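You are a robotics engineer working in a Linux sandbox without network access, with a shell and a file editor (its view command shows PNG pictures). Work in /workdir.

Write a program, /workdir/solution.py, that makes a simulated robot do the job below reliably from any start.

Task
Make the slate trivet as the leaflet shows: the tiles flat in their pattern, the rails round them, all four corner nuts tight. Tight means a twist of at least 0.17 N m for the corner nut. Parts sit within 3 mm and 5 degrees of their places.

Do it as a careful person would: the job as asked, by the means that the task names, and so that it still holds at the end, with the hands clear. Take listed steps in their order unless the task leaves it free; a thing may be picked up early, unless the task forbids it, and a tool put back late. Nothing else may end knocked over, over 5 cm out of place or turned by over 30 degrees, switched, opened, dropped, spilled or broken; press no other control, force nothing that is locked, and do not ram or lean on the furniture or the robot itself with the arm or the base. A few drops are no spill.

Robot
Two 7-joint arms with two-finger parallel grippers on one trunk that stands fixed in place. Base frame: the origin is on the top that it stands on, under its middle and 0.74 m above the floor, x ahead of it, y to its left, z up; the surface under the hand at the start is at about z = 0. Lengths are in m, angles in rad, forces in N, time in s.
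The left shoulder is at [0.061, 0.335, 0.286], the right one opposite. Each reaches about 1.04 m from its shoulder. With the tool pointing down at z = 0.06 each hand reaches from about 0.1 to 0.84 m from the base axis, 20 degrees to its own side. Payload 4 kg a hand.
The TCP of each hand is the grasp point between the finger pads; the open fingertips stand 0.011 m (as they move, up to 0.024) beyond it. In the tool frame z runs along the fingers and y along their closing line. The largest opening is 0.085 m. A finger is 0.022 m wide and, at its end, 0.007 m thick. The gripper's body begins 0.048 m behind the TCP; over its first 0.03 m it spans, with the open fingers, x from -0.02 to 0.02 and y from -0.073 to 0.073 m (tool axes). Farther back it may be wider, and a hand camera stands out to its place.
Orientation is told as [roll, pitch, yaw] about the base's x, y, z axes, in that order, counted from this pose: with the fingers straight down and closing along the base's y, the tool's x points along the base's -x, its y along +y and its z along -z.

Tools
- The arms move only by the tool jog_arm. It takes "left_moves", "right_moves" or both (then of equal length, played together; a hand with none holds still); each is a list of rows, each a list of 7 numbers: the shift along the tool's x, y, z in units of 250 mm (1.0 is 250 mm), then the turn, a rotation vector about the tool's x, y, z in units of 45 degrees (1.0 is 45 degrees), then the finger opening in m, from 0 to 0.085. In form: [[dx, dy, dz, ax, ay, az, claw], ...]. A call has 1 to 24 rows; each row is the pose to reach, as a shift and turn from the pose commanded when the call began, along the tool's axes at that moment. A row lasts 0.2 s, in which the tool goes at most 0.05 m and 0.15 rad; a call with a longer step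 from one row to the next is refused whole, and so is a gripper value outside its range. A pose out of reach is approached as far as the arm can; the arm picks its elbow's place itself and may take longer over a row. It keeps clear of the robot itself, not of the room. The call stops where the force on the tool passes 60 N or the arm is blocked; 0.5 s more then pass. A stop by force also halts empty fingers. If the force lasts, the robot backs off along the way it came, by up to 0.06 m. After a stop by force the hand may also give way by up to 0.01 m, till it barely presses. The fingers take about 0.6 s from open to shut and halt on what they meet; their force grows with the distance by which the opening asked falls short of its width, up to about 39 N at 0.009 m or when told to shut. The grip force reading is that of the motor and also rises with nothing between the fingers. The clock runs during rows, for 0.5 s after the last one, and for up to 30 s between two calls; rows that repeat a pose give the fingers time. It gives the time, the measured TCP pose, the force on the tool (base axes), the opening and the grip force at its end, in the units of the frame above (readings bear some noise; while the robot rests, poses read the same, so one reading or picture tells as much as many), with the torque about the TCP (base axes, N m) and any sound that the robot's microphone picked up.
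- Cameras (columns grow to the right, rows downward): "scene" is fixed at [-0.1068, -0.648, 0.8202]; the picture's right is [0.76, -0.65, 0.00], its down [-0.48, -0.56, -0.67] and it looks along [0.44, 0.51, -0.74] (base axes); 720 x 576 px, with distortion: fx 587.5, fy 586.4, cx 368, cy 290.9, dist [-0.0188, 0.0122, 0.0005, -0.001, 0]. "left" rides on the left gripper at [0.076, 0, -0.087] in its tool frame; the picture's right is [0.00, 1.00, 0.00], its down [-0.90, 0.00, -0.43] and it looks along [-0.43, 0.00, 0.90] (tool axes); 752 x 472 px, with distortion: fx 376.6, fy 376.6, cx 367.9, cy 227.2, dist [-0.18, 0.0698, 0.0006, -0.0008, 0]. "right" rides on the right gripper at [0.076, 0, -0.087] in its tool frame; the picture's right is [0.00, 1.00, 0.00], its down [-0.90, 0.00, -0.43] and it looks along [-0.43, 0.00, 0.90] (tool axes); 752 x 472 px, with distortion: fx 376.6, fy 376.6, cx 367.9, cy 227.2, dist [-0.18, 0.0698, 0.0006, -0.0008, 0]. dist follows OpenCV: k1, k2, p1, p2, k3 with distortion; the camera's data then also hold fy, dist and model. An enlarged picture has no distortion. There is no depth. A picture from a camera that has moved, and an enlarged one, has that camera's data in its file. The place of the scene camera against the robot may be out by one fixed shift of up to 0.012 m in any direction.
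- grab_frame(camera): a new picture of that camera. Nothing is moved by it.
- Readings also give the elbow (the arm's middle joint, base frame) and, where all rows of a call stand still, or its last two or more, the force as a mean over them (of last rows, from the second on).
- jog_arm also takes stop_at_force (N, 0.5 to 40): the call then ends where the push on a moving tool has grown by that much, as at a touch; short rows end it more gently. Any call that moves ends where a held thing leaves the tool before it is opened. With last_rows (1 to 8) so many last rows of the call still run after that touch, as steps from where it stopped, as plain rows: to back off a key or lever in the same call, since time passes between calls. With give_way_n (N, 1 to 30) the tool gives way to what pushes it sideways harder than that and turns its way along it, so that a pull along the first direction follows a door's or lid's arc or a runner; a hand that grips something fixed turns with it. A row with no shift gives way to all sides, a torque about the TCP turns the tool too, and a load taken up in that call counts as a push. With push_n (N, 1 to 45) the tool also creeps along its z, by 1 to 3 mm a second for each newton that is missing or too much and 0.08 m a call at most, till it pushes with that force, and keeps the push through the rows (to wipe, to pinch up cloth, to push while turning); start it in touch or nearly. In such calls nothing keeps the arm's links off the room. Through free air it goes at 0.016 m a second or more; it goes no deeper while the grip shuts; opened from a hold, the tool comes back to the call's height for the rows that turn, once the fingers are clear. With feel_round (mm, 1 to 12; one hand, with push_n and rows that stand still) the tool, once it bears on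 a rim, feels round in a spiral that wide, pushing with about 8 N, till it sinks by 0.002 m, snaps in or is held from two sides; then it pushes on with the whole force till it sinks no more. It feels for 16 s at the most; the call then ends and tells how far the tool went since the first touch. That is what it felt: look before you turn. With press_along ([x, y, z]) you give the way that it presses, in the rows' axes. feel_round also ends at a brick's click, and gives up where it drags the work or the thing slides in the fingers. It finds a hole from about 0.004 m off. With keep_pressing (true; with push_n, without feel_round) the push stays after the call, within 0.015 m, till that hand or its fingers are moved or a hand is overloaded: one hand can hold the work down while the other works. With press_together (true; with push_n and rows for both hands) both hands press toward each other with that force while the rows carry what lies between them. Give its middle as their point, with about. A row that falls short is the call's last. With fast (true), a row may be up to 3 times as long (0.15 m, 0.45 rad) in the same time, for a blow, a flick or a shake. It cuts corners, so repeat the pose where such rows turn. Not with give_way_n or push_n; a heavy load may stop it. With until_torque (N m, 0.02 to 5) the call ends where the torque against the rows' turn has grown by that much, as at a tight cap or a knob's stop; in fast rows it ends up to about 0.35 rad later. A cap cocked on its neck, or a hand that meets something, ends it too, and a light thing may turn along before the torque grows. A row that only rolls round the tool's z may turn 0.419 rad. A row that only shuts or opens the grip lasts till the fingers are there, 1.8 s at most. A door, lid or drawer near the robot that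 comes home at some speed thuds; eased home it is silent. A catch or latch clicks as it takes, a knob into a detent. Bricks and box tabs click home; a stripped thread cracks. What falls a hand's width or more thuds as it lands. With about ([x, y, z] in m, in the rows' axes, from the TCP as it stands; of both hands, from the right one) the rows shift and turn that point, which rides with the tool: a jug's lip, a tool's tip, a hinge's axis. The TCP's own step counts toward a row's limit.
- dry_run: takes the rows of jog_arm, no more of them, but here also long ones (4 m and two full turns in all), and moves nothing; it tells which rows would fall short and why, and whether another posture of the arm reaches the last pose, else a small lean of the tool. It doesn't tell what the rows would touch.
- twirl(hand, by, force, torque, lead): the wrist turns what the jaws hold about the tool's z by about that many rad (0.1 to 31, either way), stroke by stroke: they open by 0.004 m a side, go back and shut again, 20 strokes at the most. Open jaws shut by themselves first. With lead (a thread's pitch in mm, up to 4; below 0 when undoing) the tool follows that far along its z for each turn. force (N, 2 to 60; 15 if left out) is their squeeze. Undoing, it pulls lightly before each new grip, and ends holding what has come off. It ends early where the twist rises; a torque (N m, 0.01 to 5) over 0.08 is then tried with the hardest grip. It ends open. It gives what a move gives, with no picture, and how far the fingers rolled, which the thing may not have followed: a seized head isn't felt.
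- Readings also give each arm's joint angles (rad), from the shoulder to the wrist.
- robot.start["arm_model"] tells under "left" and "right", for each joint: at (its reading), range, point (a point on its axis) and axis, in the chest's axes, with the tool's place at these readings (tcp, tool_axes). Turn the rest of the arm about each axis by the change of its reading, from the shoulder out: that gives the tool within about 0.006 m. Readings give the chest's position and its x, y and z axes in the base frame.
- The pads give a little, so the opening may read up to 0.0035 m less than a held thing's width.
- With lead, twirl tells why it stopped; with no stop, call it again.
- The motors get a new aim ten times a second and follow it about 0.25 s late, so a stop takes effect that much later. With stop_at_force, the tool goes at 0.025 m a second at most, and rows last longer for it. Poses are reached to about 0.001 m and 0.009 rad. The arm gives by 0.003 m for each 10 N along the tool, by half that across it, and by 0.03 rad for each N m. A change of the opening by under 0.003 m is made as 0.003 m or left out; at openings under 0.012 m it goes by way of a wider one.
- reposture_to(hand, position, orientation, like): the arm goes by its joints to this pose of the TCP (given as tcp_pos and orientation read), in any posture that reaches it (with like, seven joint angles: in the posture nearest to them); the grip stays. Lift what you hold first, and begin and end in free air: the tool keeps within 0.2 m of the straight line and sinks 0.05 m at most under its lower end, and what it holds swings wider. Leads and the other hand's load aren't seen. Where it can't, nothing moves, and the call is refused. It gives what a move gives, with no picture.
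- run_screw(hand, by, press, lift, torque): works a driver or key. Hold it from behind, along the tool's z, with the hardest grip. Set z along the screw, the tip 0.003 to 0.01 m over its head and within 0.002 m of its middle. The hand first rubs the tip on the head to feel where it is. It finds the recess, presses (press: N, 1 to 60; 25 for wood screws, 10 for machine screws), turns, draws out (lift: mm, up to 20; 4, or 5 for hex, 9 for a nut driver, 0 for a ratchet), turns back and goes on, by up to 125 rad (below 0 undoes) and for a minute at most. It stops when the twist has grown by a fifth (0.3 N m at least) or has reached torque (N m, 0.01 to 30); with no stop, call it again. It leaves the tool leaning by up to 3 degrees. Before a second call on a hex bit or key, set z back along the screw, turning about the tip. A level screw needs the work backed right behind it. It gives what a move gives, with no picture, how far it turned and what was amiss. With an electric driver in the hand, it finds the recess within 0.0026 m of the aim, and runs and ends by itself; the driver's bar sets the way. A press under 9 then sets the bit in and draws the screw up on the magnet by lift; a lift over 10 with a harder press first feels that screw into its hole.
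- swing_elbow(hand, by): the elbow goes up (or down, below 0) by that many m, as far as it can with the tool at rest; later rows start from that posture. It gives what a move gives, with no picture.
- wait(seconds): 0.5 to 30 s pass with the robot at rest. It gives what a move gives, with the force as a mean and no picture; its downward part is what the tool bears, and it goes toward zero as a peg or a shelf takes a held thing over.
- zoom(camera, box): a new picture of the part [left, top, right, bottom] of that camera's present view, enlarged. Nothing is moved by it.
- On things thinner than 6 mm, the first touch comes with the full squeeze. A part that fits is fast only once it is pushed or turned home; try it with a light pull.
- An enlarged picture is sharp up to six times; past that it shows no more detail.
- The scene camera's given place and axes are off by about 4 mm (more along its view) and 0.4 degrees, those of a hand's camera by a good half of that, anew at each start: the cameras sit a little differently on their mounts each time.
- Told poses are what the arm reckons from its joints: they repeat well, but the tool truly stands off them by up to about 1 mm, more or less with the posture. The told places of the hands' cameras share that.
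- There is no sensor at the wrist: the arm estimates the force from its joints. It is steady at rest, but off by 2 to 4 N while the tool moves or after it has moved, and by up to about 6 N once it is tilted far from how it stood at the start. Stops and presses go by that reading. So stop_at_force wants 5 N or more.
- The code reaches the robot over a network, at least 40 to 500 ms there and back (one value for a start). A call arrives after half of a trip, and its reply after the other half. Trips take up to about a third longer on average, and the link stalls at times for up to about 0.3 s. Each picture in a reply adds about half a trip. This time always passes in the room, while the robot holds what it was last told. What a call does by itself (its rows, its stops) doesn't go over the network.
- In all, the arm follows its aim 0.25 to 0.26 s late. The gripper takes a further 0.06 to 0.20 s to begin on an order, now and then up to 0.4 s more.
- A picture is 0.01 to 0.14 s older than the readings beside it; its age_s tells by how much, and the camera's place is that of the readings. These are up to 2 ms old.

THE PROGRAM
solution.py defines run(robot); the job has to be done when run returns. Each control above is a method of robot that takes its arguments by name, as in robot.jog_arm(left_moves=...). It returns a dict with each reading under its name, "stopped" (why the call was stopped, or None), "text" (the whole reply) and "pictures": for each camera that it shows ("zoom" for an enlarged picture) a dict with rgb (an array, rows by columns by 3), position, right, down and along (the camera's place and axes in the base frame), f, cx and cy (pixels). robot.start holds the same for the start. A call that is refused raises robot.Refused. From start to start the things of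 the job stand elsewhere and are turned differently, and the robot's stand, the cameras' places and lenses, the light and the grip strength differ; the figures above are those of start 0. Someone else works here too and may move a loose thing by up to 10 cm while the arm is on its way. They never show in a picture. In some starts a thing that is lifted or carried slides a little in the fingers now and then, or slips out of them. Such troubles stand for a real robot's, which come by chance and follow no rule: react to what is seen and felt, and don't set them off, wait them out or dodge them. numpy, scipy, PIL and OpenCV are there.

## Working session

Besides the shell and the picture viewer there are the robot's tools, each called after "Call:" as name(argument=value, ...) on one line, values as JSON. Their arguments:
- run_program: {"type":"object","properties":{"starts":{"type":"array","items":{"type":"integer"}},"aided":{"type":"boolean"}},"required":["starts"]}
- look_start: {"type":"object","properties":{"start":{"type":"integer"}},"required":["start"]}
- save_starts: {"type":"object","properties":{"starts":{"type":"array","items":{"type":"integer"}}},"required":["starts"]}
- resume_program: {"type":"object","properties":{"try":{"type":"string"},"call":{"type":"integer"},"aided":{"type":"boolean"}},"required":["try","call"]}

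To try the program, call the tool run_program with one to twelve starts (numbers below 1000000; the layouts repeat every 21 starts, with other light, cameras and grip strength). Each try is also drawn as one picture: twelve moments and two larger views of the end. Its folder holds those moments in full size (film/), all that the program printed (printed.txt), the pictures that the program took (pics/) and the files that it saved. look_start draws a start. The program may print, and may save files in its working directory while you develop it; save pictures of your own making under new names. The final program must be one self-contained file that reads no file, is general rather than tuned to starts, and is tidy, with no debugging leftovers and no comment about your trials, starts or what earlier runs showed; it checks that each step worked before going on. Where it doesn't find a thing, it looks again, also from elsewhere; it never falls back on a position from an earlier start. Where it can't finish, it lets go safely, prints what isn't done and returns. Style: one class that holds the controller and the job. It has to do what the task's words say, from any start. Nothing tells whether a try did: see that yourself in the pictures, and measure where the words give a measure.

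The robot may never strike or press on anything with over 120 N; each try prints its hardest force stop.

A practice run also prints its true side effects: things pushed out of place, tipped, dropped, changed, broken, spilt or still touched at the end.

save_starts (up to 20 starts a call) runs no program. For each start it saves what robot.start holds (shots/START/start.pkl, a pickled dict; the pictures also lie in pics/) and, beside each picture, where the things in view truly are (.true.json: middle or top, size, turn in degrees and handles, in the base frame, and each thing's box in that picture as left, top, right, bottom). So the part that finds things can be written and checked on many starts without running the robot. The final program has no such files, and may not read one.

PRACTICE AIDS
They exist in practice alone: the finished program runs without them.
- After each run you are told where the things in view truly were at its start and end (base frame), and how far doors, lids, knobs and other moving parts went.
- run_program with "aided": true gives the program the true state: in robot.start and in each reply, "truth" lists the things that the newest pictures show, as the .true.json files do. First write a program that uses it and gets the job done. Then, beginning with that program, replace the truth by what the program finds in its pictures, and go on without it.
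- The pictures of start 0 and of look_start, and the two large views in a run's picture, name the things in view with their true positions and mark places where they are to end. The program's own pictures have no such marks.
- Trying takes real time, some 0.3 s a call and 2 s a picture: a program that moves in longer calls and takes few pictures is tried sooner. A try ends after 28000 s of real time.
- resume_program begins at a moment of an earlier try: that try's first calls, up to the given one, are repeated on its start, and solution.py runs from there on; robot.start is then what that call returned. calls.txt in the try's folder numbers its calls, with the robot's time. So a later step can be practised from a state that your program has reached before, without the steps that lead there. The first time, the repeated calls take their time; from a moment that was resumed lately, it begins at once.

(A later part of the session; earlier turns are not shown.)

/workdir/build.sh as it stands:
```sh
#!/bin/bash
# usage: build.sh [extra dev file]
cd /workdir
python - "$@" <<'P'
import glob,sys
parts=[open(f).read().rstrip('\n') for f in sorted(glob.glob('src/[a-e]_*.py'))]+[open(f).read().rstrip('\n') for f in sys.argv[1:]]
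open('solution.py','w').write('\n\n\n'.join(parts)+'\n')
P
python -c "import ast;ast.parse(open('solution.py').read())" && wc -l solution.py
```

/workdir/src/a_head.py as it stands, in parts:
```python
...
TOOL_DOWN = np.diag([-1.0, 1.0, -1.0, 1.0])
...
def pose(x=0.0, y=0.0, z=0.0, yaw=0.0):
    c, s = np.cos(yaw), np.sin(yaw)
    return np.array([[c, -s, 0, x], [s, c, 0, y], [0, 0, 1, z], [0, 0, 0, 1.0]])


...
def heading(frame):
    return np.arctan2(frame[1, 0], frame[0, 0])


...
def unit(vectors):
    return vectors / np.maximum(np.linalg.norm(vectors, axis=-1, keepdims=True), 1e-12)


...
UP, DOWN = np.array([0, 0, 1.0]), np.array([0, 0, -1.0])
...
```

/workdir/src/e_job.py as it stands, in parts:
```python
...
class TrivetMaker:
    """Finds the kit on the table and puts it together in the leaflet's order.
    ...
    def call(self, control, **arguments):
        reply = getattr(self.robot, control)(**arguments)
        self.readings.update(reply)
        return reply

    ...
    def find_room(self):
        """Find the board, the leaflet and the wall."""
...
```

```bash
cd /workdir; sed -n 730,1000p src/e_job.py; cat tmp/devrun.py; cat tmp/rp.py; cat tmp/bl.py
```

```text
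        touch = part.frame @ touch
        self.travel(arm, raised(touch, 0.008), DRAG_OPENING)
        if not self.lower(arm, touch[2, 3] - 0.005, 6) or abs(self.tool(arm)[2, 3] - touch[2, 3]) > 0.004:
            self.move(arm, raised(touch, 0.04))
            self.find_near(arm, part)
            raise RuntimeError(f"the top of the {part.name} isn't felt where it should be")
        start = raised(arm.aim, -PRESS_DEPTH)
        self.shove(arm, [start] + self.line(start, pose(*shift) @ start, 0.008), pose(*shift) @ self.tool(arm))
        before, part.frame = part.frame, pose(*shift) @ part.frame
        above = raised(arm.aim, 0.025)
        self.play(arm, [above] + self.line(above, part.frame @ lookout))
        self.find_near(arm, part, [pose(*share * shift) @ before for share in (0.75, 0.5, 0.25, 0)])

    def push_home(self, part, seat):
        """Push an end tile in by its outer side, with both fingers, so that it comes to lie square."""
        outward = self.board @ pose(yaw=np.pi * (seat.frame[0, 3] < 0))
        corners = carry(inverse(outward) @ part.frame, END.body.corners)
        x, y = np.abs(seat.frame[0, 3]), seat.frame[1, 3] * np.sign(seat.frame[0, 3])
        first = pose(corners[:, 0].max() + FINGER_HALF + 0.004, corners[:, 1].mean(), 0.004)
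        last = pose(x + END_HALF_X + FINGER_HALF - 0.0003 * min(part.slides + 1, 4), y + 0.0007 * (y > 0), 0.004)
        tips = TOOL_DOWN @ pose(z=-tip_length(PUSH_OPENING))
        options = np.array([[outward @ place @ tips for place in (first @ turn, last @ turn, pose(x, y, 0.06) @ turn @ pose(0.035))]
                            for turn in (pose(), pose(yaw=np.pi))]).swapaxes(0, 1)
        arm, index = self.easiest(self.arms, options, PUSH_OPENING)
        start, goal, lookout = options[:, index]
        part.slides += 1
        self.travel(arm, raised(start, RAIL_HEIGHT + 0.002), PUSH_OPENING)
        if self.lower(arm, start[2, 3]) and self.tool(arm)[2, 3] > start[2, 3] + 0.003:
            raise RuntimeError(f"the fingers met something on the way down beside the {part.name}")
        self.shove(arm, self.line(arm.aim, goal, 0.005), goal)
        before, part.frame = part.frame, nearest_turn(part.name, self.board @ seat.frame, part.frame)
        clear = pose(*0.004 * outward[:2, 0]) @ arm.aim
        self.play(arm, [clear, raised(clear, 0.03)] + self.line(raised(clear, 0.03), lookout))
        self.find_near(arm, part, [before])

    def misplacement(self, part, seat):
        """A part's pose on the board, the shifts and turns that it lacks, and how far it juts into a short rail's way."""
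        local = nearest_turn(part.name, inverse(self.board) @ part.frame, seat.frame)
        jut = np.abs(carry(local, KINDS[part.name].shape.body.corners)[:, 0]).max() - FIELD_X + 0.0005
        return local, shortfall(local, seat.frame), jut

    def slide_to_seat(self, part, seat):
        """Count a part as laid if it is on its seat, or slide it there; tells whether either could be done."""
        (local, missing, jut), tile = self.misplacement(part, seat), part.name.endswith("tile")
        distance, height = np.hypot(*missing[:2]), -missing[2] - THREAD_LENGTH / 2 * (part.name == "nut")
        end_tile = KINDS[part.name] is END_KIND
        if abs(height) > (0.005 if part.name == "nut" else 0.002) or np.abs(missing[3:]).max() > (0.1 if end_tile else 0.06):
            return False
        unsquared = end_tile and part.slides < 5 and (jut > 0 or not part.slides or abs(missing[5]) > 0.04)
        if not unsquared and abs(missing[5]) < 0.06 and distance < (min(0.0009 + 0.0003 * part.slides, 0.0019) if tile else 0.0025):
            seat.laid, seat.done = pose(*local[:2, 3], seat.frame[2, 3], heading(local)), part.name != "nut"
            self.forget(part)
            self.say(f"{part.name} laid, {1000 * distance:.1f} mm and {np.degrees(abs(missing[5])):.1f} degrees off")
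            return True
        shift = (self.board[:3, :3] @ missing[:3]) * (1, 1, 0)
        course = body(part.name, raised(self.board @ seat.frame, 0.002))
        if not tile or part.slides > 7 or distance > 0.07:
            return False
        if distance > 0.004 and not free_ways(course, self.clutter(part), -0.85 * shift[None])[0]:
            return False
        if unsquared and abs(missing[1]) < 0.002 + 0.3 * abs(missing[0]):
            self.push_home(part, seat)
        else:
            self.drag(part, shift)
        return True

    def inspect(self):
        """Look at the whole assembly from above; tiles that don't seem to be on their seats have to be seen to again."""
        arm = self.overlook(0.14)
        view = self.look(arm)
        self.locate_board(view)
        for seat in self.laid_parts():
            if seat.name.endswith("tile"):
                result = fit(view, top_face(KINDS[seat.name].shape), self.board @ seat.laid,
                             (0.0015, 0.0015, 0.0002, 0, 0, 0.03), self.clutter(seat))
                local, missing, jut = self.misplacement(loose_part(seat.name, result.frame), seat)
                found = result.share > 0.6 and hue_fit(view, seat.name, result.frame) > 0.4
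                seat.laid = levelled(local, 0) if found else seat.laid
                if not found or np.hypot(*missing[:2]) > 0.002 or abs(missing[5]) > 0.06 or jut > 0.0005:
                    self.say(f"the {seat.name} needs a closer look")
                    self.reopen(seat)
        self.inspected = True

    def stroke_range(self, seat):
        """The arm, and the rolls between which it can turn a nut without coming near anything."""
        options, middle = [], (self.board @ seat.frame)[:3, 3] + (0, 0, NUT_COLLAR + tip_length(KINDS["nut"].width))
        for arm in self.arms:
            stations = np.tile(stations_of(arm, pose(*middle) @ TOOL_DOWN), (27, 1))
            stations[:, ROLL] = np.linspace(-2.6, 2.6, 27)
            tools = tools_at(arm, stations)
            costs = self.effort(arm, np.stack([tools, raised(tools, 0.04)]), 0.036).max(0)
            for low, high in itertools.combinations(range(27), 2):
                if 4 <= high - low <= 20:
                    cost = costs[low:high + 1].max() + 150 / (high - low) + 5 * (arm is not self.active)
                    options.append((cost, arm, stations[high], 0.2 * (high - low)))
        cost, arm, station, span = min(options, key=lambda option: option[0])
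        if not np.isfinite(cost):
            raise RuntimeError("no hand can turn this nut")
        return arm, station, span

    def nut_height(self, arm, seat):
        """Look at a nut on its stud: where the stud is, and how far the nut stands above the rail."""
        view = self.look(arm)
        self.locate_board(view, [body("nut", raised(self.board @ seat.frame, rise)) for rise in (0, THREAD_LENGTH)])
        results = [fit(view, NUT, raised(self.board @ seat.frame, rise), (0.0003, 0.0003, 0.002, 0, 0, 0)) for rise in (0, 0.003, 0.006)]
        best = max(results, key=lambda result: result.share)
        if best.share < 0.5:
            seat.laid, self.lost = None, Item(name="nut", frame=self.board @ seat.frame)
            raise RuntimeError("the nut isn't on its stud")
        return best.frame[:3, 3], (inverse(self.board @ seat.frame) @ best.frame)[2, 3]

    def twirl(self, arm, start, by, torque):
        """Turn a nut by one stroke from a station; tells whether the twist rose to this torque."""
        shift, back = (inverse(arm.aim) @ tools_at(arm, start))[:3, 3], self.station(arm)[ROLL] - start[ROLL]
        self.jog(arm, [[*shift, 0, 0, roll, arm.claw] for roll in np.linspace(0, back, 1 + int(np.ceil(abs(back) / ROW_ROLL)))])
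        stopped = self.call("twirl", hand=arm.hand, by=by, torque=torque, force=40, lead=1000 * THREAD_PITCH)["stopped"]
        self.reckon(arm)
        if self.read(arm, "opening") < KINDS["nut"].width:
            raise RuntimeError("the fingers lost the nut")
        return "torque asked" in str(stopped)

    def tighten(self, seat):
        """Run a nut down its stud, then tighten it by torque."""
        arm, start, span = self.stroke_range(seat)
        tool = tools_at(arm, start)
        self.travel(arm, raised(tool, 0.04), KINDS["nut"].width + 0.011)
        stroke = follow(arm, self.read(arm, "joint angles"), [tool @ pose(yaw=turn) for turn in np.linspace(0, span, 20)])
        if not self.make_way(self.other(arm), arm_balls(arm, stroke, self.cover(arm)).reshape(-1, 4)):
            raise RuntimeError("the other arm is in the way of turning the nut")
        tool[:2, 3] = self.nut_height(arm, seat)[0][:2]
        self.settle(arm, raised(tool, 0.02), 0.0005, 0.1)
        if self.lower(arm, tool[2, 3]) and self.tool(arm)[2, 3] > tool[2, 3] + 0.003:
            raise RuntimeError("the fingers met something on the way down to the nut")
        start, felt = stations_of(arm, tool), False
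        for _ in range(2 + int(1.3 * THREAD_LENGTH / THREAD_PITCH * TURN / span)):
            # A weak grip slips before the firm torque is reached; the snug one then confirms that the nut stands.
            felt = self.twirl(arm, start, span, SNUG_TORQUE) and any(
                self.twirl(arm, start, 0.8, torque) for torque in (FIRM_TORQUE, SNUG_TORQUE))
            if felt:
                break
        self.lift(arm, 0.04)
        height = self.nut_height(arm, seat)[1]
        seat.rounds += 1
        seat.done = (felt or seat.rounds > 1) and height < THREAD_LENGTH / 2
        if not seat.done:
            raise RuntimeError(f"the nut isn't tight yet ({1000 * height:.1f} mm above the rail)")
        self.say("nut tight" if felt else "nut as tight as the hardest grip gets it")

    # ------------------------------------------------------------ the job

    def advance(self):
        """Do the next thing that the leaflet asks for."""
        seats = next(filter(None, ([seat for seat in step if not seat.done] for step in self.steps)), [])
        name = seats[0].name if seats else None
        if self.board_in_doubt:
            return self.find_board_again()
        for arm in self.arms:
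            if arm.load:
                return self.deliver(arm, arm.load.name == name)
        if self.lost:
            lost, self.lost = self.lost, None
            return self.survey([lost.name], lost.frame[:2, 3], 0.15, 4, 0.2)
        for seat in seats:
            if seat.laid is not None:
                return self.tighten(seat)
        parts = list(filter(self.on_board, self.known(name)))
        if name in ("short rail", None) and not parts and not self.inspected:
            return self.inspect()
        for part in parts:
            if part.distance == np.inf:
                return self.look_closely(part)
        for part, seat in sorted(itertools.product(parts, seats), key=lambda pair: np.hypot(*self.misplacement(*pair)[1][:2])):
            if self.slide_to_seat(part, seat):
                return None
        if not self.known(name):
            self.survey([name], self.board[:2, 3], 0.55, 10)
            if not self.known(name):
                raise RuntimeError(f"no {name} can be found")
        parts = parts or self.known(name)
        plan = self.plan_pick(parts, seats) or self.plan_pick(parts, seats, True)
        if plan and plan.part.reaches < 4 and plan.cost < 45 + 10 * plan.part.slides:
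            return self.pick(plan)
        part = plan.part if plan else parts[self.dice.integers(len(parts))]
        part.reaches = 0
        return self.look_closely(part) and self.drag(part, self.better_place(part, seats))

    def progress(self):
        """How many parts are done, and one more once all of them have been inspected."""
        done = [seat.done for seat in self.seats]
        return sum(done) + (all(done) and self.inspected)

    def take_stock(self):
        """After a mishap: lift the hands clear, and open those that hold nothing."""
        self.call("wait", seconds=0.5)
        for arm in self.arms:
            if not arm.load and self.read(arm, "grip_force") > 5:
                self.set_claw(arm, self.read(arm, "opening") + 0.008)
            rise = TRAVEL_HEIGHT - lowest(self.balls(arm))
            if rise > 0.005:
                self.lift(arm, rise)
            self.straighten(arm, 0.55 if arm.load else 0.35)

    def persist(self, action, finished, most_mishaps=12):
        """Repeat an action till it has got somewhere, taking stock after each mishap."""
        mishaps, shaken = 0, False
        for _ in range(60):
            if finished():
                return
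            try:
                if shaken:
                    shaken = False
                    self.take_stock()
                action()
            except (RuntimeError, self.robot.Refused) as mishap:
                self.say(mishap)
                mishaps, shaken = mishaps + 1, True
                if mishaps > most_mishaps:
                    break
        raise RuntimeError("too much has gone wrong with this step")

    def prepare(self):
        """Calibrate the cameras, make sure of the leaflet's place and find the parts."""
        views = {}

        def next_camera():
            if self.board_in_doubt:
                self.find_board_again()
            arm = next(arm for arm in self.arms if arm.hand not in views)
            views[arm.hand] = self.calibrate(arm)

        self.persist(next_camera, lambda: len(views) == len(self.arms))
        leaflet, support = fit_together(sum(views.values(), []), PAGE, self.leaflet, (0.005, 0.002, 0.004, 0.008, 0.02, 0.01),
                                        PAGE_MOUNTING)
        self.leaflet = leaflet if support > 40 else self.leaflet
        surveys = []
        self.persist(lambda: surveys.append(self.survey(KINDS, self.board[:2, 3], 0.55, 8)), lambda: surveys)

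    def finish(self):
        """Leave the hands empty and clear of the work."""
        self.take_stock()
        for arm in self.arms:
            if arm.load:
                self.deliver(arm, False)
            if lowest(self.balls(arm)) < 0.12:
                self.lift(arm, 0.07)

    def work(self):
        try:
            self.find_room()
            self.prepare()
            for count in range(len(self.seats) + 1):
                self.persist(self.advance, lambda: self.progress() > count)
        except (RuntimeError, self.robot.Refused) as reason:
            self.say(f"giving up: {reason}")
        try:
            self.finish()
        except (RuntimeError, self.robot.Refused) as reason:
            self.say(f"the hands could not be cleared: {reason}")
        undone = [seat.name for seat in self.seats if not seat.done]
        self.say(f"not done: {', '.join(undone)}" if undone else "the trivet is finished")


def run(robot):
    TrivetMaker(robot).work()
import pickle, os, json, time, traceback


class Dev(TrivetMaker):
    count = 0
    log = None

    def call(self, control, **arguments):
        self.count += 1
        reply = super().call(control, **arguments)
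        slim = {k: v for k, v in reply.items() if k != "pictures"}
        slim["pictures"] = {c: {k: v for k, v in p.items() if k != "rgb"} for c, p in reply.get("pictures", {}).items()}
        with open("replies.pkl", "ab") as f:
            pickle.dump((self.count, control, arguments, slim), f)
        return reply

    def say(self, text):
        super().say(f"[{self.count}] {text}")

    def checkpoint(self):
        state = {k: v for k, v in vars(self).items() if k != "robot"}
        state["readings"] = {k: v for k, v in self.readings.items() if k not in ("pictures", "truth")}
        os.makedirs("state", exist_ok=True)
        pickle.dump(state, open(f"state/{self.count}.pkl", "wb"))

    def advance(self):
        self.checkpoint()
        return super().advance()


def run(robot):
    if "arm_model" in robot.start and robot.start["clock"] < 0.01:
        return Dev(robot).work()
    job = Dev.__new__(Dev)
    vars(job).update(pickle.load(open(open("/workdir/tmp/resume.txt").read().strip(), "rb")))
    job.robot = robot
    job.readings.update(robot.start)
    job.find_room = job.prepare = lambda: None
    job.work()
exec(open('/workdir/tmp/dev.py').read())
exec(compile(open('/workdir/src/e_job.py').read(),'e_job.py','exec'))
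def rundir(r): return glob.glob(f'/workdir/runs/{int(r):03d}_*' if str(r).isdigit() else '/workdir/runs/%03d_start%s'%(int(r.split('_')[0]),r.split('_')[1]))[0]
def replies(r):
    out={};last={};f=open(rundir(r)+'/replies.pkl','rb')
    while True:
        try: c,k,a,d=pickle.load(f);last={**last,**d};out[c]=(k,a,last)
        except EOFError: break
    pics=[p for p in sorted(glob.glob(rundir(r)+'/pics/*.png'),key=lambda p:int(os.path.basename(p).split('_')[0])) if not os.path.basename(p).startswith('000')]
    grabs=[(c,cam) for c in out for cam in out[c][2]['pictures']]
    for (c,cam),p in zip(grabs[::-1],pics[::-1]): out[c][2]['pictures'][cam]['file']=p
    return out
def withpics(d):
    d=dict(d);d['pictures']={c:{**p,'rgb':np.array(Image.open(p['file']).convert('RGB'))} for c,p in d['pictures'].items()};return d
def listing(R,a,b):
    for c in range(a,b+1):
        if c not in R: continue
        k,arg,d=R[c];h=arg.get('hand') or arg.get('camera') or ('left' if 'left_moves' in arg else 'right');h=h if h in HANDS else 'left'
        rows=arg.get(h+'_moves',[]);o={x:y for x,y in arg.items() if 'moves' not in x and x not in('hand','camera','like','position','orientation')}
        print(c,'%.1f'%d['clock'],k[:4],h[0],len(rows),o or '',show(tool_of(d,h)@TOOL_DOWN),'op %.4f gf %.0f'%(d[h+'_opening'],d[h+'_grip_force']),'F',np.round(d[h+'_ft_force'],1),'Tz %.2f'%d[h+'_torque'][2],d['stopped'] or '',[os.path.basename(p.get('file','')) for p in d['pictures'].values()] or '')
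class Dev(TrivetMaker): pass
import __main__
__main__.Dev=Dev
class Replay:
    class Refused(Exception): pass
    class Diverged(BaseException): pass
    def __init__(s,R,count,strict=True): s.R=R;s.count=count;s.strict=strict
    def __getattr__(s,k):
        def f(**a):
            s.count+=1
            if s.count not in s.R or s.R[s.count][0]!=k: raise s.Diverged(s.count)
            return withpics(s.R[s.count][2])
        return f
def state(r,c,cls=None):
    cs=sorted(int(os.path.basename(p)[:-4]) for p in glob.glob(rundir(r)+'/state/*.pkl'));c=max(x for x in cs if x<=c)
    j=(cls or Dev).__new__(cls or Dev);vars(j).update(pickle.load(open(rundir(r)+f'/state/{c}.pkl','rb')));return j
def replay(r,c,R=None,cls=None):
    j=state(r,c,cls);j.robot=Replay(R or replies(r),j.count);return j
def step(j):
    try: j.advance()
    except RuntimeError as e: print('mishap',e)
    except Replay.Diverged as e: print('diverged at',e)
FITS=[]
_fit=fit
def fit(view,model,frame,slack,blockers=()):
    r=_fit(view,model,frame,slack,blockers);FITS.append((view,model,r,frame));return r
if __name__=='__main__' and len(sys.argv)==4 and sys.argv[0].endswith('rp.py'): listing(replies(sys.argv[1]),int(sys.argv[2]),int(sys.argv[3]))
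exec(open('/workdir/tmp/rp.py').read().split("if __name__")[0])
for r in sys.argv[1:]:
    R=replies(r);j=state(r,100);print('==',r,'wall',show(j.wall),'leaf',show(j.leaflet))
    for c,(k,a,d) in R.items():
        if d['stopped'] and ('blocked' in d['stopped'] or 'limit' in d['stopped']) and k!='grab_frame':
            h='left' if 'left hand' in d['stopped'] else 'right';arm=j.arms[HANDS.index(h)];q=np.array(d[h+'_joint angles'])
            P,_,T=kinematics(arm,q);W=carry(inverse(j.wall),P[[3,5]]);b=arm_balls(arm,q,hand_balls(d[h+'_opening']))
            print(c,h[0],d['stopped'][d['stopped'].index('):')+2:][:48].ljust(48),'elbow',W[0].round(2),'wrist',W[1].round(2),'tcp',carry(inverse(j.wall),T[:3,3]).round(2),'wallgap %.3f'%(outside(placed(WALL,j.wall),b[:,:3])-b[:,3]).min(),'F',np.round(d[h+'_ft_force']))
```

```bash
cd /workdir; cat tmp/dev.py; sed -i "s/d\['stopped'\]\[d\['stopped'\].index('):')+2:\]\[:48\].ljust(48)/d['stopped'][-70:].ljust(70)/" tmp/bl.py; python tmp/bl.py 21_7 21_11 21_13 21_18 21_20 21_5 21_15 21_0 21_2 21_4 21_8 21_9 2>&1 | cut -c1-220
```

```text
import sys,pickle,json,time,glob,os
from PIL import Image
for f in sorted(glob.glob('/workdir/src/[a-d]_*.py')): exec(compile(open(f).read(),f,'exec'))
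np.set_printoptions(precision=4,suppress=True,linewidth=200)
_mv=make_view
def make_view(p,frame=None):
    v=_mv(p,frame);v.rgb=np.asarray(p['rgb'],np.float32);return v
def ld(run,n): return pickle.load(open(f'/workdir/runs/{run}/{n}.pkl','rb'))
def tool_of(d,h):
    T=np.eye(4);T[:3,:3]=Rotation.from_euler('xyz',d[h+'_orientation']).as_matrix();T=T@TOOL_DOWN;T[:3,3]=d[h+'_tcp_pos'];return T
MOUNT0=np.eye(4);MOUNT0[:3,:3]=Rotation.from_matrix(np.array([[0,1,0],[-.9026,0,-.4305],[-.4305,0,.9026]]).T).as_matrix();MOUNT0[:3,3]=[.076,0,-.087]
def hview(p,mount=MOUNT0,h=None):
    h=h or p.get('hand','left');T=tool_of(p['state'],h);v=make_view(p,T@mount);block_fingers(v,T,p['state'][h+'_opening']);v.tool=T;return v
def draw(view,fits,k=2,crop=None):
    im=view.rgb.copy();im[view.blocked>0]=im[view.blocked>0]*.7+[0,0,70]
    im=cv2.resize(im.clip(0,255).astype(np.uint8),None,fx=k,fy=k,interpolation=cv2.INTER_CUBIC)
    for r in fits:
        if not hasattr(r,'edges'): continue
        for e,g,o in zip(r.edges,r.good,r.outline):
            a,b=(project(view,carry(r.frame,[e[:3]-e[3:6]*e[6]*.6,e[:3]+e[3:6]*e[6]*.6]))+.5)*k-.5
            cv2.line(im,tuple((a*16).round().astype(int)),tuple((b*16).round().astype(int)),((0,255,0) if o else (0,200,255)) if g else (255,0,0),1,cv2.LINE_AA,4)
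    if crop is not None: im=im[crop[1]*k:crop[3]*k,crop[0]*k:crop[2]*k]
    return im
def sheet(ims,cols,name='/workdir/tmp/a.png'):
    H=max(i.shape[0] for i in ims);W=max(i.shape[1] for i in ims)
    ims=[np.pad(i,((0,H-i.shape[0]),(0,W-i.shape[1]),(0,0))) for i in ims]
    while len(ims)%cols: ims.append(ims[0]*0)
    Image.fromarray(np.vstack([np.hstack(ims[i:i+cols]) for i in range(0,len(ims),cols)])).save(name)
def show(T): 
    s=unscrew(T);return '[%.1f %.1f %.1f | %.2f %.2f %.2f]'%(*(s[:3]*1000),*np.degrees(Rotation.from_matrix(T[:3,:3]).as_euler('xyz')))
def tpose(t):
    T=pose(*t['centre'][:2],t['foot_top_z'][0],np.radians(t['yaw']))
    if 'board' in t['name']: return raised(T,BOARD_HEIGHT)
    if 'beige' in t['name']: c=CORNER_MIDDLE-(CORNER_LEG-CORNER_CLIP)/2;return T@pose(c,c)
    return T
def tkind(t):
    w=t['name'].split();return t['name'] if 'rail' in t['name'] else 'nut' if 'nut' in w else w[0]+' '+w[-1]
def start(s): return pickle.load(open(f'/workdir/shots/{s}/start.pkl','rb'))
def truth(s):
    out={}
    for c in ('scene','left','right'):
        j=json.load(open(f'/workdir/shots/{s}/pics/000_{c}.true.json'));j=j if isinstance(j,list) else j['things']
        for t in j: out[(t['name'],*t['centre'])]=t
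    return list(out.values())
== 21_7 wall [773.3 126.1 0.0 | 0.00 0.00 -45.54] leaf [594.6 -51.5 0.0 | 0.00 0.00 -52.36]
182 l hand): the arm was blocked; the commanded pose is now the measured one elbow [-0.66 -0.38  0.71] wrist [-0.43 -0.17  0.68] tcp [-0.43 -0.17  0.37] wallgap 0.103 F [ 2. -1. -1.]
243 l earm on something outside); the commanded pose is now the measured one elbow [-0.66 -0.38  0.71] wrist [-0.43 -0.17  0.68] tcp [-0.43 -0.17  0.37] wallgap 0.106 F [ 0. -2. -1.]
245 l earm on something outside); the commanded pose is now the measured one elbow [-0.66 -0.38  0.71] wrist [-0.43 -0.17  0.68] tcp [-0.44 -0.18  0.37] wallgap 0.112 F [-1. -2. -1.]
247 l hand): the arm was blocked; the commanded pose is now the measured one elbow [-0.66 -0.39  0.71] wrist [-0.43 -0.17  0.68] tcp [-0.44 -0.19  0.37] wallgap 0.118 F [ 0. -4.  1.]
249 l hand): the arm was blocked; the commanded pose is now the measured one elbow [-0.67 -0.42  0.7 ] wrist [-0.47 -0.18  0.69] tcp [-0.51 -0.2   0.38] wallgap 0.088 F [ 1. -3. -2.]
251 l earm on something outside); the commanded pose is now the measured one elbow [-0.67 -0.41  0.7 ] wrist [-0.46 -0.18  0.68] tcp [-0.49 -0.19  0.38] wallgap 0.081 F [-2. -2.  0.]
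261 l earm on something outside); the commanded pose is now the measured one elbow [-0.67 -0.41  0.7 ] wrist [-0.46 -0.18  0.69] tcp [-0.48 -0.19  0.38] wallgap 0.079 F [ 1. -2. -2.]
262 l hand): the arm was blocked; the commanded pose is now the measured one elbow [-0.67 -0.41  0.7 ] wrist [-0.46 -0.18  0.69] tcp [-0.49 -0.18  0.38] wallgap 0.078 F [ 2. -2. -2.]
264 l earm on something outside); the commanded pose is now the measured one elbow [-0.67 -0.41  0.7 ] wrist [-0.46 -0.18  0.69] tcp [-0.48 -0.18  0.38] wallgap 0.077 F [-1. -2. -2.]
265 l earm on something outside); the commanded pose is now the measured one elbow [-0.68 -0.42  0.7 ] wrist [-0.47 -0.18  0.69] tcp [-0.49 -0.18  0.38] wallgap 0.076 F [-0. -3. -2.]
267 l hand): the arm was blocked; the commanded pose is now the measured one elbow [-0.68 -0.41  0.7 ] wrist [-0.46 -0.18  0.69] tcp [-0.48 -0.18  0.38] wallgap 0.074 F [-1. -4. -1.]
268 l earm on something outside); the commanded pose is now the measured one elbow [-0.68 -0.41  0.7 ] wrist [-0.47 -0.18  0.69] tcp [-0.48 -0.18  0.38] wallgap 0.073 F [ 0. -3. -1.]
270 l earm on something outside); the commanded pose is now the measured one elbow [-0.68 -0.41  0.7 ] wrist [-0.47 -0.18  0.69] tcp [-0.48 -0.18  0.38] wallgap 0.073 F [ 1. -2. -2.]
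271 l hand): the arm was blocked; the commanded pose is now the measured one elbow [-0.68 -0.42  0.7 ] wrist [-0.48 -0.18  0.68] tcp [-0.48 -0.18  0.37] wallgap 0.072 F [ 0. -2. -2.]
273 l earm on something outside); the commanded pose is now the measured one elbow [-0.68 -0.42  0.7 ] wrist [-0.48 -0.18  0.68] tcp [-0.48 -0.18  0.37] wallgap 0.071 F [ 3. -2. -2.]
274 l hand): the arm was blocked; the commanded pose is now the measured one elbow [-0.68 -0.42  0.7 ] wrist [-0.48 -0.18  0.68] tcp [-0.48 -0.18  0.37] wallgap 0.071 F [ 0. -3. -1.]
276 l earm on something outside); the commanded pose is now the measured one elbow [-0.68 -0.42  0.7 ] wrist [-0.48 -0.18  0.68] tcp [-0.48 -0.18  0.38] wallgap 0.071 F [ 2. -2. -1.]
278 l hand on something outside); the commanded pose is now the measured one elbow [-0.68 -0.42  0.7 ] wrist [-0.53 -0.15  0.68] tcp [-0.53 -0.15  0.37] wallgap 0.042 F [ 0. -4. -1.]
== 21_11 wall [744.5 147.5 0.0 | 0.00 0.00 -44.83] leaf [547.3 -51.2 0.0 | 0.00 0.00 -44.57]
134 l earm on something outside); the commanded pose is now the measured one elbow [-0.62 -0.35  0.71] wrist [-0.37 -0.16  0.7 ] tcp [-0.37 -0.16  0.39] wallgap 0.104 F [ 1. -1.  0.]
137 l earm on something outside); the commanded pose is now the measured one elbow [-0.65 -0.37  0.7 ] wrist [-0.39 -0.2   0.71] tcp [-0.39 -0.2   0.4 ] wallgap 0.147 F [ 1. -2. -2.]
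204 l hand): the arm was blocked; the commanded pose is now the measured one elbow [-0.65 -0.37  0.7 ] wrist [-0.44 -0.15  0.63] tcp [-0.47 -0.14  0.32] wallgap 0.079 F [ 1. -1. -1.]
206 l hand): the arm was blocked; the commanded pose is now the measured one elbow [-0.65 -0.37  0.71] wrist [-0.43 -0.15  0.63] tcp [-0.47 -0.14  0.32] wallgap 0.080 F [ 1. -1. -1.]
207 l hand): the arm was blocked; the commanded pose is now the measured one elbow [-0.65 -0.37  0.7 ] wrist [-0.44 -0.15  0.63] tcp [-0.48 -0.14  0.32] wallgap 0.078 F [ 1. -1. -1.]
209 l earm on something outside); the commanded pose is now the measured one elbow [-0.65 -0.37  0.7 ] wrist [-0.44 -0.15  0.63] tcp [-0.47 -0.15  0.32] wallgap 0.082 F [ 0. -2. -0.]
210 l hand): the arm was blocked; the commanded pose is now the measured one elbow [-0.66 -0.38  0.7 ] wrist [-0.44 -0.16  0.64] tcp [-0.44 -0.28  0.36] wallgap 0.107 F [ 1. -3. -1.]
212 l earm on something outside); the commanded pose is now the measured one elbow [-0.66 -0.38  0.7 ] wrist [-0.44 -0.16  0.64] tcp [-0.44 -0.28  0.36] wallgap 0.107 F [ 0. -3. -1.]
213 l hand): the arm was blocked; the commanded pose is now the measured one elbow [-0.68 -0.42  0.7 ] wrist [-0.51 -0.16  0.7 ] tcp [-0.55 -0.21  0.4 ] wallgap 0.095 F [ 1. -3.  1.]
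== 21_13 wall [685.6 197.2 0.0 | 0.00 0.00 -45.69] leaf [539.6 56.8 0.0 | 0.00 0.00 -46.25]
35 l hand): the arm was blocked; the commanded pose is now the measured one elbow [-0.52 -0.35  0.71] wrist [-0.3  -0.13  0.65] tcp [-0.3  -0.13  0.34] wallgap 0.051 F [-0.  0.  3.]
190 l hand): the arm was blocked; the commanded pose is now the measured one elbow [-0.56 -0.36  0.71] wrist [-0.32 -0.16  0.66] tcp [-0.29 -0.16  0.35] wallgap 0.055 F [2. 1. 2.]
235 l earm on something outside); the commanded pose is now the measured one elbow [-0.57 -0.36  0.7 ] wrist [-0.32 -0.18  0.7 ] tcp [-0.32 -0.18  0.39] wallgap 0.076 F [0. 2. 4.]
237 l hand): the arm was blocked; the commanded pose is now the measured one elbow [-0.57 -0.36  0.7 ] wrist [-0.32 -0.17  0.7 ] tcp [-0.33 -0.18  0.39] wallgap 0.073 F [0. 2. 3.]
239 l hand): the arm was blocked; the commanded pose is now the measured one elbow [-0.57 -0.37  0.7 ] wrist [-0.33 -0.17  0.67] tcp [-0.34 -0.19  0.36] wallgap 0.075 F [-1.  1.  2.]
241 l earm on something outside); the commanded pose is now the measured one elbow [-0.57 -0.37  0.7 ] wrist [-0.33 -0.17  0.67] tcp [-0.34 -0.18  0.36] wallgap 0.071 F [-2.  1.  2.]
243 l earm on something outside); the commanded pose is now the measured one elbow [-0.57 -0.37  0.7 ] wrist [-0.33 -0.17  0.67] tcp [-0.34 -0.18  0.36] wallgap 0.070 F [-1.  1.  3.]
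245 l hand): the arm was blocked; the commanded pose is now the measured one elbow [-0.57 -0.36  0.7 ] wrist [-0.33 -0.17  0.66] tcp [-0.33 -0.18  0.35] wallgap 0.067 F [-0.  1.  3.]
247 l earm on something outside); the commanded pose is now the measured one elbow [-0.57 -0.36  0.7 ] wrist [-0.33 -0.17  0.66] tcp [-0.34 -0.18  0.35] wallgap 0.067 F [0. 2. 3.]
249 l earm on something outside); the commanded pose is now the measured one elbow [-0.58 -0.37  0.7 ] wrist [-0.33 -0.19  0.71] tcp [-0.34 -0.2   0.4 ] wallgap 0.089 F [-2.  2.  3.]
251 l earm on something outside); the commanded pose is now the measured one elbow [-0.58 -0.37  0.7 ] wrist [-0.33 -0.18  0.71] tcp [-0.33 -0.2   0.4 ] wallgap 0.087 F [-2.  0.  2.]
256 l hand): the arm was blocked; the commanded pose is now the measured one elbow [-0.56 -0.36  0.71] wrist [-0.35 -0.15  0.63] tcp [-0.35 -0.15  0.32] wallgap 0.044 F [-1.  1.  2.]
259 l earm on something outside); the commanded pose is now the measured one elbow [-0.56 -0.36  0.71] wrist [-0.34 -0.15  0.63] tcp [-0.35 -0.16  0.32] wallgap 0.049 F [0. 3. 2.]
261 l earm on something outside); the commanded pose is now the measured one elbow [-0.56 -0.36  0.71] wrist [-0.34 -0.15  0.63] tcp [-0.35 -0.16  0.32] wallgap 0.054 F [1. 1. 1.]
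269 l earm on something outside); the commanded pose is now the measured one elbow [-0.53 -0.35  0.71] wrist [-0.3  -0.13  0.69] tcp [-0.31 -0.14  0.38] wallgap 0.076 F [-0. -1.  0.]
273 l earm on something outside); the commanded pose is now the measured one elbow [-0.54 -0.36  0.71] wrist [-0.31 -0.15  0.69] tcp [-0.32 -0.15  0.38] wallgap 0.085 F [-0.  1.  1.]
== 21_18 wall [712.2 186.1 0.0 | 0.00 0.00 -45.15] leaf [559.3 31.6 0.0 | 0.00 0.00 -43.86]
20 l hand): the arm was blocked; the commanded pose is now the measured one elbow [-0.55 -0.35  0.71] wrist [-0.33 -0.14  0.66] tcp [-0.33 -0.14  0.35] wallgap 0.057 F [ 0. -2. -0.]
== 21_20 wall [803.0 332.9 0.0 | 0.00 0.00 -42.73] leaf [505.4 13.7 0.0 | 0.00 0.00 -43.19]
27 l earm on something outside); the commanded pose is now the measured one elbow [-0.52 -0.5   0.71] wrist [-0.29 -0.28  0.65] tcp [-0.3  -0.28  0.35] wallgap 0.173 F [0. 1. 1.]
140 l s are from after the stop); the commanded pose is now the measured one elbow [-0.45 -0.48  0.69] wrist [-0.22 -0.27  0.65] tcp [-0.22 -0.25  0.34] wallgap 0.151 F [ 0.  2. -1.]
196 l earm on something outside); the commanded pose is now the measured one elbow [-0.5  -0.48  0.7 ] wrist [-0.28 -0.26  0.7 ] tcp [-0.28 -0.26  0.39] wallgap 0.155 F [1. 1. 0.]
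238 l hand): the arm was blocked; the commanded pose is now the measured one elbow [-0.51 -0.48  0.7 ] wrist [-0.28 -0.26  0.69] tcp [-0.28 -0.26  0.38] wallgap 0.155 F [-1.  1. -1.]
244 l hand): the arm was blocked; the commanded pose is now the measured one elbow [-0.49 -0.47  0.7 ] wrist [-0.28 -0.25  0.63] tcp [-0.28 -0.25  0.32] wallgap 0.138 F [ 0.  2. -1.]
352 l earm on something outside); the commanded pose is now the measured one elbow [-0.51 -0.47  0.7 ] wrist [-0.28 -0.26  0.69] tcp [-0.28 -0.27  0.38] wallgap 0.167 F [ 2.  2. -1.]
634 l earm on something outside); the commanded pose is now the measured one elbow [-0.51 -0.47  0.7 ] wrist [-0.28 -0.26  0.68] tcp [-0.28 -0.27  0.37] wallgap 0.166 F [2. 1. 1.]
645 l earm on something outside); the commanded pose is now the measured one elbow [-0.52 -0.48  0.71] wrist [-0.3  -0.27  0.63] tcp [-0.3  -0.28  0.32] wallgap 0.168 F [1. 3. 1.]
656 l earm on something outside); the commanded pose is now the measured one elbow [-0.5  -0.47  0.7 ] wrist [-0.28 -0.26  0.63] tcp [-0.28 -0.26  0.32] wallgap 0.149 F [0. 4. 0.]
666 l earm on something outside); the commanded pose is now the measured one elbow [-0.51 -0.48  0.7 ] wrist [-0.29 -0.27  0.63] tcp [-0.29 -0.27  0.32] wallgap 0.165 F [0. 0. 1.]
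679 l earm on something outside); the commanded pose is now the measured one elbow [-0.52 -0.49  0.71] wrist [-0.29 -0.28  0.67] tcp [-0.29 -0.28  0.36] wallgap 0.174 F [0. 2. 0.]
683 l earm on something outside); the commanded pose is now the measured one elbow [-0.52 -0.49  0.71] wrist [-0.29 -0.28  0.67] tcp [-0.3  -0.28  0.36] wallgap 0.174 F [1. 1. 1.]
687 l earm on something outside); the commanded pose is now the measured one elbow [-0.52 -0.49  0.71] wrist [-0.29 -0.28  0.66] tcp [-0.3  -0.28  0.36] wallgap 0.176 F [ 1.  2. -1.]
691 l earm on something outside); the commanded pose is now the measured one elbow [-0.52 -0.49  0.71] wrist [-0.29 -0.28  0.66] tcp [-0.3  -0.29  0.35] wallgap 0.176 F [ 0.  2. -0.]
704 l earm on something outside); the commanded pose is now the measured one elbow [-0.52 -0.49  0.71] wrist [-0.29 -0.28  0.66] tcp [-0.3  -0.28  0.35] wallgap 0.176 F [-0.  2.  1.]
710 l earm on something outside); the commanded pose is now the measured one elbow [-0.49 -0.46  0.7 ] wrist [-0.28 -0.25  0.62] tcp [-0.28 -0.25  0.31] wallgap 0.141 F [2. 2. 2.]
722 l hand): the arm was blocked; the commanded pose is now the measured one elbow [-0.5  -0.47  0.7 ] wrist [-0.28 -0.26  0.63] tcp [-0.28 -0.26  0.32] wallgap 0.154 F [0. 2. 0.]
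729 l earm on something outside); the commanded pose is now the measured one elbow [-0.49 -0.46  0.7 ] wrist [-0.28 -0.25  0.63] tcp [-0.28 -0.25  0.32] wallgap 0.138 F [2. 1. 1.]
== 21_5 wall [492.9 -440.5 0.0 | 0.00 0.00 179.96] leaf [490.6 -185.9 0.0 | 0.00 0.00 179.28]
670 r  arm on something outside); the commanded pose is now the measured one elbow [ 0.1  -0.05  0.53] wrist [ 0.13 -0.32  0.37] tcp [ 0.14 -0.32  0.07] wallgap -0.004 F [-1. -1.  0.]
675 r  arm on something outside); the commanded pose is now the measured one elbow [ 0.13 -0.05  0.58] wrist [ 0.14 -0.33  0.44] tcp [ 0.14 -0.33  0.13] wallgap -0.012 F [-0. -0.  0.]
703 r hand): the arm was blocked; the commanded pose is now the measured one elbow [ 0.06 -0.06  0.48] wrist [-0.11 -0.3   0.37] tcp [-0.11 -0.3   0.06] wallgap 0.002 F [-0. -0. -1.]
717 r hand): the arm was blocked; the commanded pose is now the measured one elbow [ 0.06 -0.06  0.48] wrist [-0.11 -0.3   0.37] tcp [-0.11 -0.3   0.06] wallgap 0.001 F [-1. -1. -0.]
741 r  arm on something outside); the commanded pose is now the measured one elbow [ 0.06 -0.06  0.48] wrist [-0.11 -0.3   0.37] tcp [-0.11 -0.3   0.07] wallgap 0.001 F [-2. -2.  0.]
== 21_15 wall [458.8 -493.7 0.0 | 0.00 0.00 -177.96] leaf [450.1 -213.0 0.0 | 0.00 0.00 -178.11]
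== 21_0 wall [833.0 -25.2 0.0 | 0.00 0.00 -89.29] leaf [603.1 -28.7 0.0 | 0.00 0.00 -92.65]
== 21_2 wall [782.7 -1.9 0.0 | 0.00 0.00 -89.67] leaf [561.2 -2.7 0.0 | 0.00 0.00 -93.00]
== 21_4 wall [826.3 -198.7 0.0 | 0.00 0.00 -90.18] leaf [550.8 -197.8 0.0 | 0.00 0.00 -89.70]
== 21_8 wall [822.8 166.1 0.0 | 0.00 0.00 -91.72] leaf [617.7 169.3 0.0 | 0.00 0.00 -90.37]
== 21_9 wall [827.7 58.1 0.0 | 0.00 0.00 -90.56] leaf [591.3 61.9 0.0 | 0.00 0.00 -92.59]
```

```bash
cd /workdir; ls runs/021_start20 runs/021_start20/film | head -50; ls runs/021_start5; head -c 1500 runs/021_start20/calls.txt
```

```text
runs/021_start20:
calls.txt
film
film.png
pics
printed.txt
replies.pkl
solution.py
state

runs/021_start20/film:
00_0s.png
01_66s.png
02_102s.png
03_171s.png
04_270s.png
05_423s.png
06_583s.png
07_803s.png
08_990s.png
09_1239s.png
10_1452s.png
11_1737s.png
calls.txt
film
film.png
pics
printed.txt
replies.pkl
solution.py
state
1 3.9 s reposture_to
2 6.4 s jog_arm
3 6.6 s grab_frame
4 10.5 s jog_arm
5 10.7 s grab_frame
6 14.6 s jog_arm
7 14.8 s grab_frame
8 18.7 s jog_arm
9 18.9 s grab_frame
10 27.6 s jog_arm
11 30.9 s jog_arm
12 31.1 s grab_frame
13 35.0 s jog_arm
14 35.3 s grab_frame
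15 39.6 s jog_arm
16 39.8 s grab_frame
17 43.7 s jog_arm
18 43.9 s grab_frame
19 52.3 s jog_arm
20 52.5 s grab_frame
21 58.1 s reposture_to
22 61.4 s jog_arm
23 61.6 s grab_frame
24 65.9 s jog_arm
25 66.1 s grab_frame
26 71.0 s reposture_to
27 73.7 s jog_arm
28 75.0 s wait
29 76.8 s reposture_to
30 78.8 s jog_arm
31 81.9 s jog_arm
32 82.1 s grab_frame
33 89.7 s jog_arm
34 89.9 s grab_frame
35 96.8 s jog_arm
36 97.1 s grab_frame
37 101.2 s jog_arm
38 102.4 s wait
39 105.5 s jog_arm
40 109.8 s jog_arm
41 111.0 s wait
42 113.8 s reposture_to
43 116.5 s jog_arm
44 116.7 s grab_frame
45 121.9 s jog_arm
46 122.1 s grab_frame
47 127.3 s jog_arm
48 131.1 s jog_arm
49 131.3 s grab_frame
50 133.1 s jog_arm
51 134.8 s jog_arm
52 136.2 s jog_arm
53 137.7 s jog_arm
54 137.9 s grab_frame
55 139.2 s jog_arm
56 141.3 s jog_arm
57 143.4 s jog_arm
58 144.7 s jog_arm
59 144.9 s grab_frame
60 146.8 s jog_arm
61 147.0 s grab_frame
62 149.0 s jog_arm
63 150.7 s jog_arm
64 151.8 s jog_arm
65 154.8 s jog_arm
66 155.0 s grab_frame
67 156.1 s jog_arm
68 157.2 s jog_arm
69 159.4 s jog_arm
70 160.5 s jog_arm
71 161.6 s jog_arm
72 161.8 s grab_frame
73 165.0 s jog_arm
74 165.2 s grab_frame
75 167.0 s jog_arm
76 168.7 s jog_arm
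77 170.5 s jog_arm
```

View /workdir/runs/021_start20/film.png

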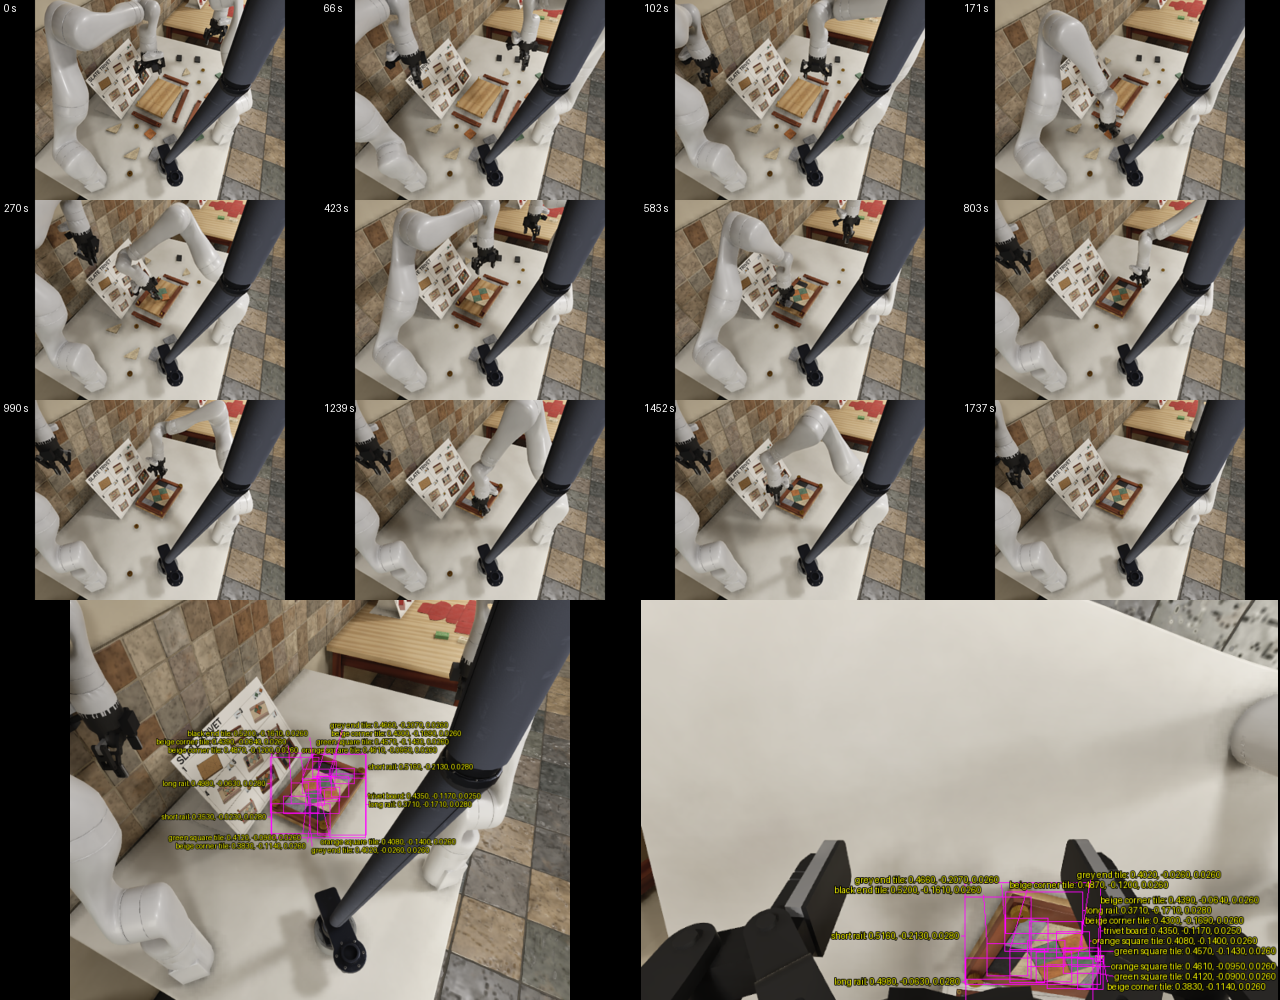

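```bash
cd /workdir; cat > tmp/probe_up.py <<'E'
def run(robot):
    import pickle
    j=TrivetMaker(robot); j.find_room()
    print('wall',j.wall[:2,3],heading(j.wall),'leaf',j.leaflet[:2,3],heading(j.leaflet))
    n=j.leaflet[:3,1]
    arm=j.arms[0] if n[1]<-0.3 else j.arms[1]
    out=[]
    for k,(yaw,pitch,p) in enumerate([(0.0,-0.1,0),(0.5,-0.1,0),(-0.5,-0.1,0)]):
        z=pose(yaw=yaw)[:3,:3]@(n*np.cos(pitch)+UP*np.sin(pitch))
        x=unit(DOWN-z*(DOWN@z)); y=np.cross(z,x)
        T=np.eye(4);T[:3,:3]=np.c_[x,y,z]
        for base in ([0.42,-0.3,0.35],[0.5,-0.25,0.35]) if arm.hand=='right' else ([0.42,0.15,0.35],[0.5,0.1,0.35]):
            try:
                j.call('reposture_to',hand=arm.hand,position=base,orientation=Rotation.from_matrix((T@TOOL_DOWN)[:3,:3]).as_euler('xyz').tolist())
                r=j.call('grab_frame',camera=arm.hand); out.append(r['pictures'][arm.hand]); break
            except robot.Refused as e: print(e)
    pickle.dump((out,j.wall,j.leaflet),open('up.pkl','wb'))
E
./build.sh tmp/probe_up.py
```

```text
1938 solution.py
```

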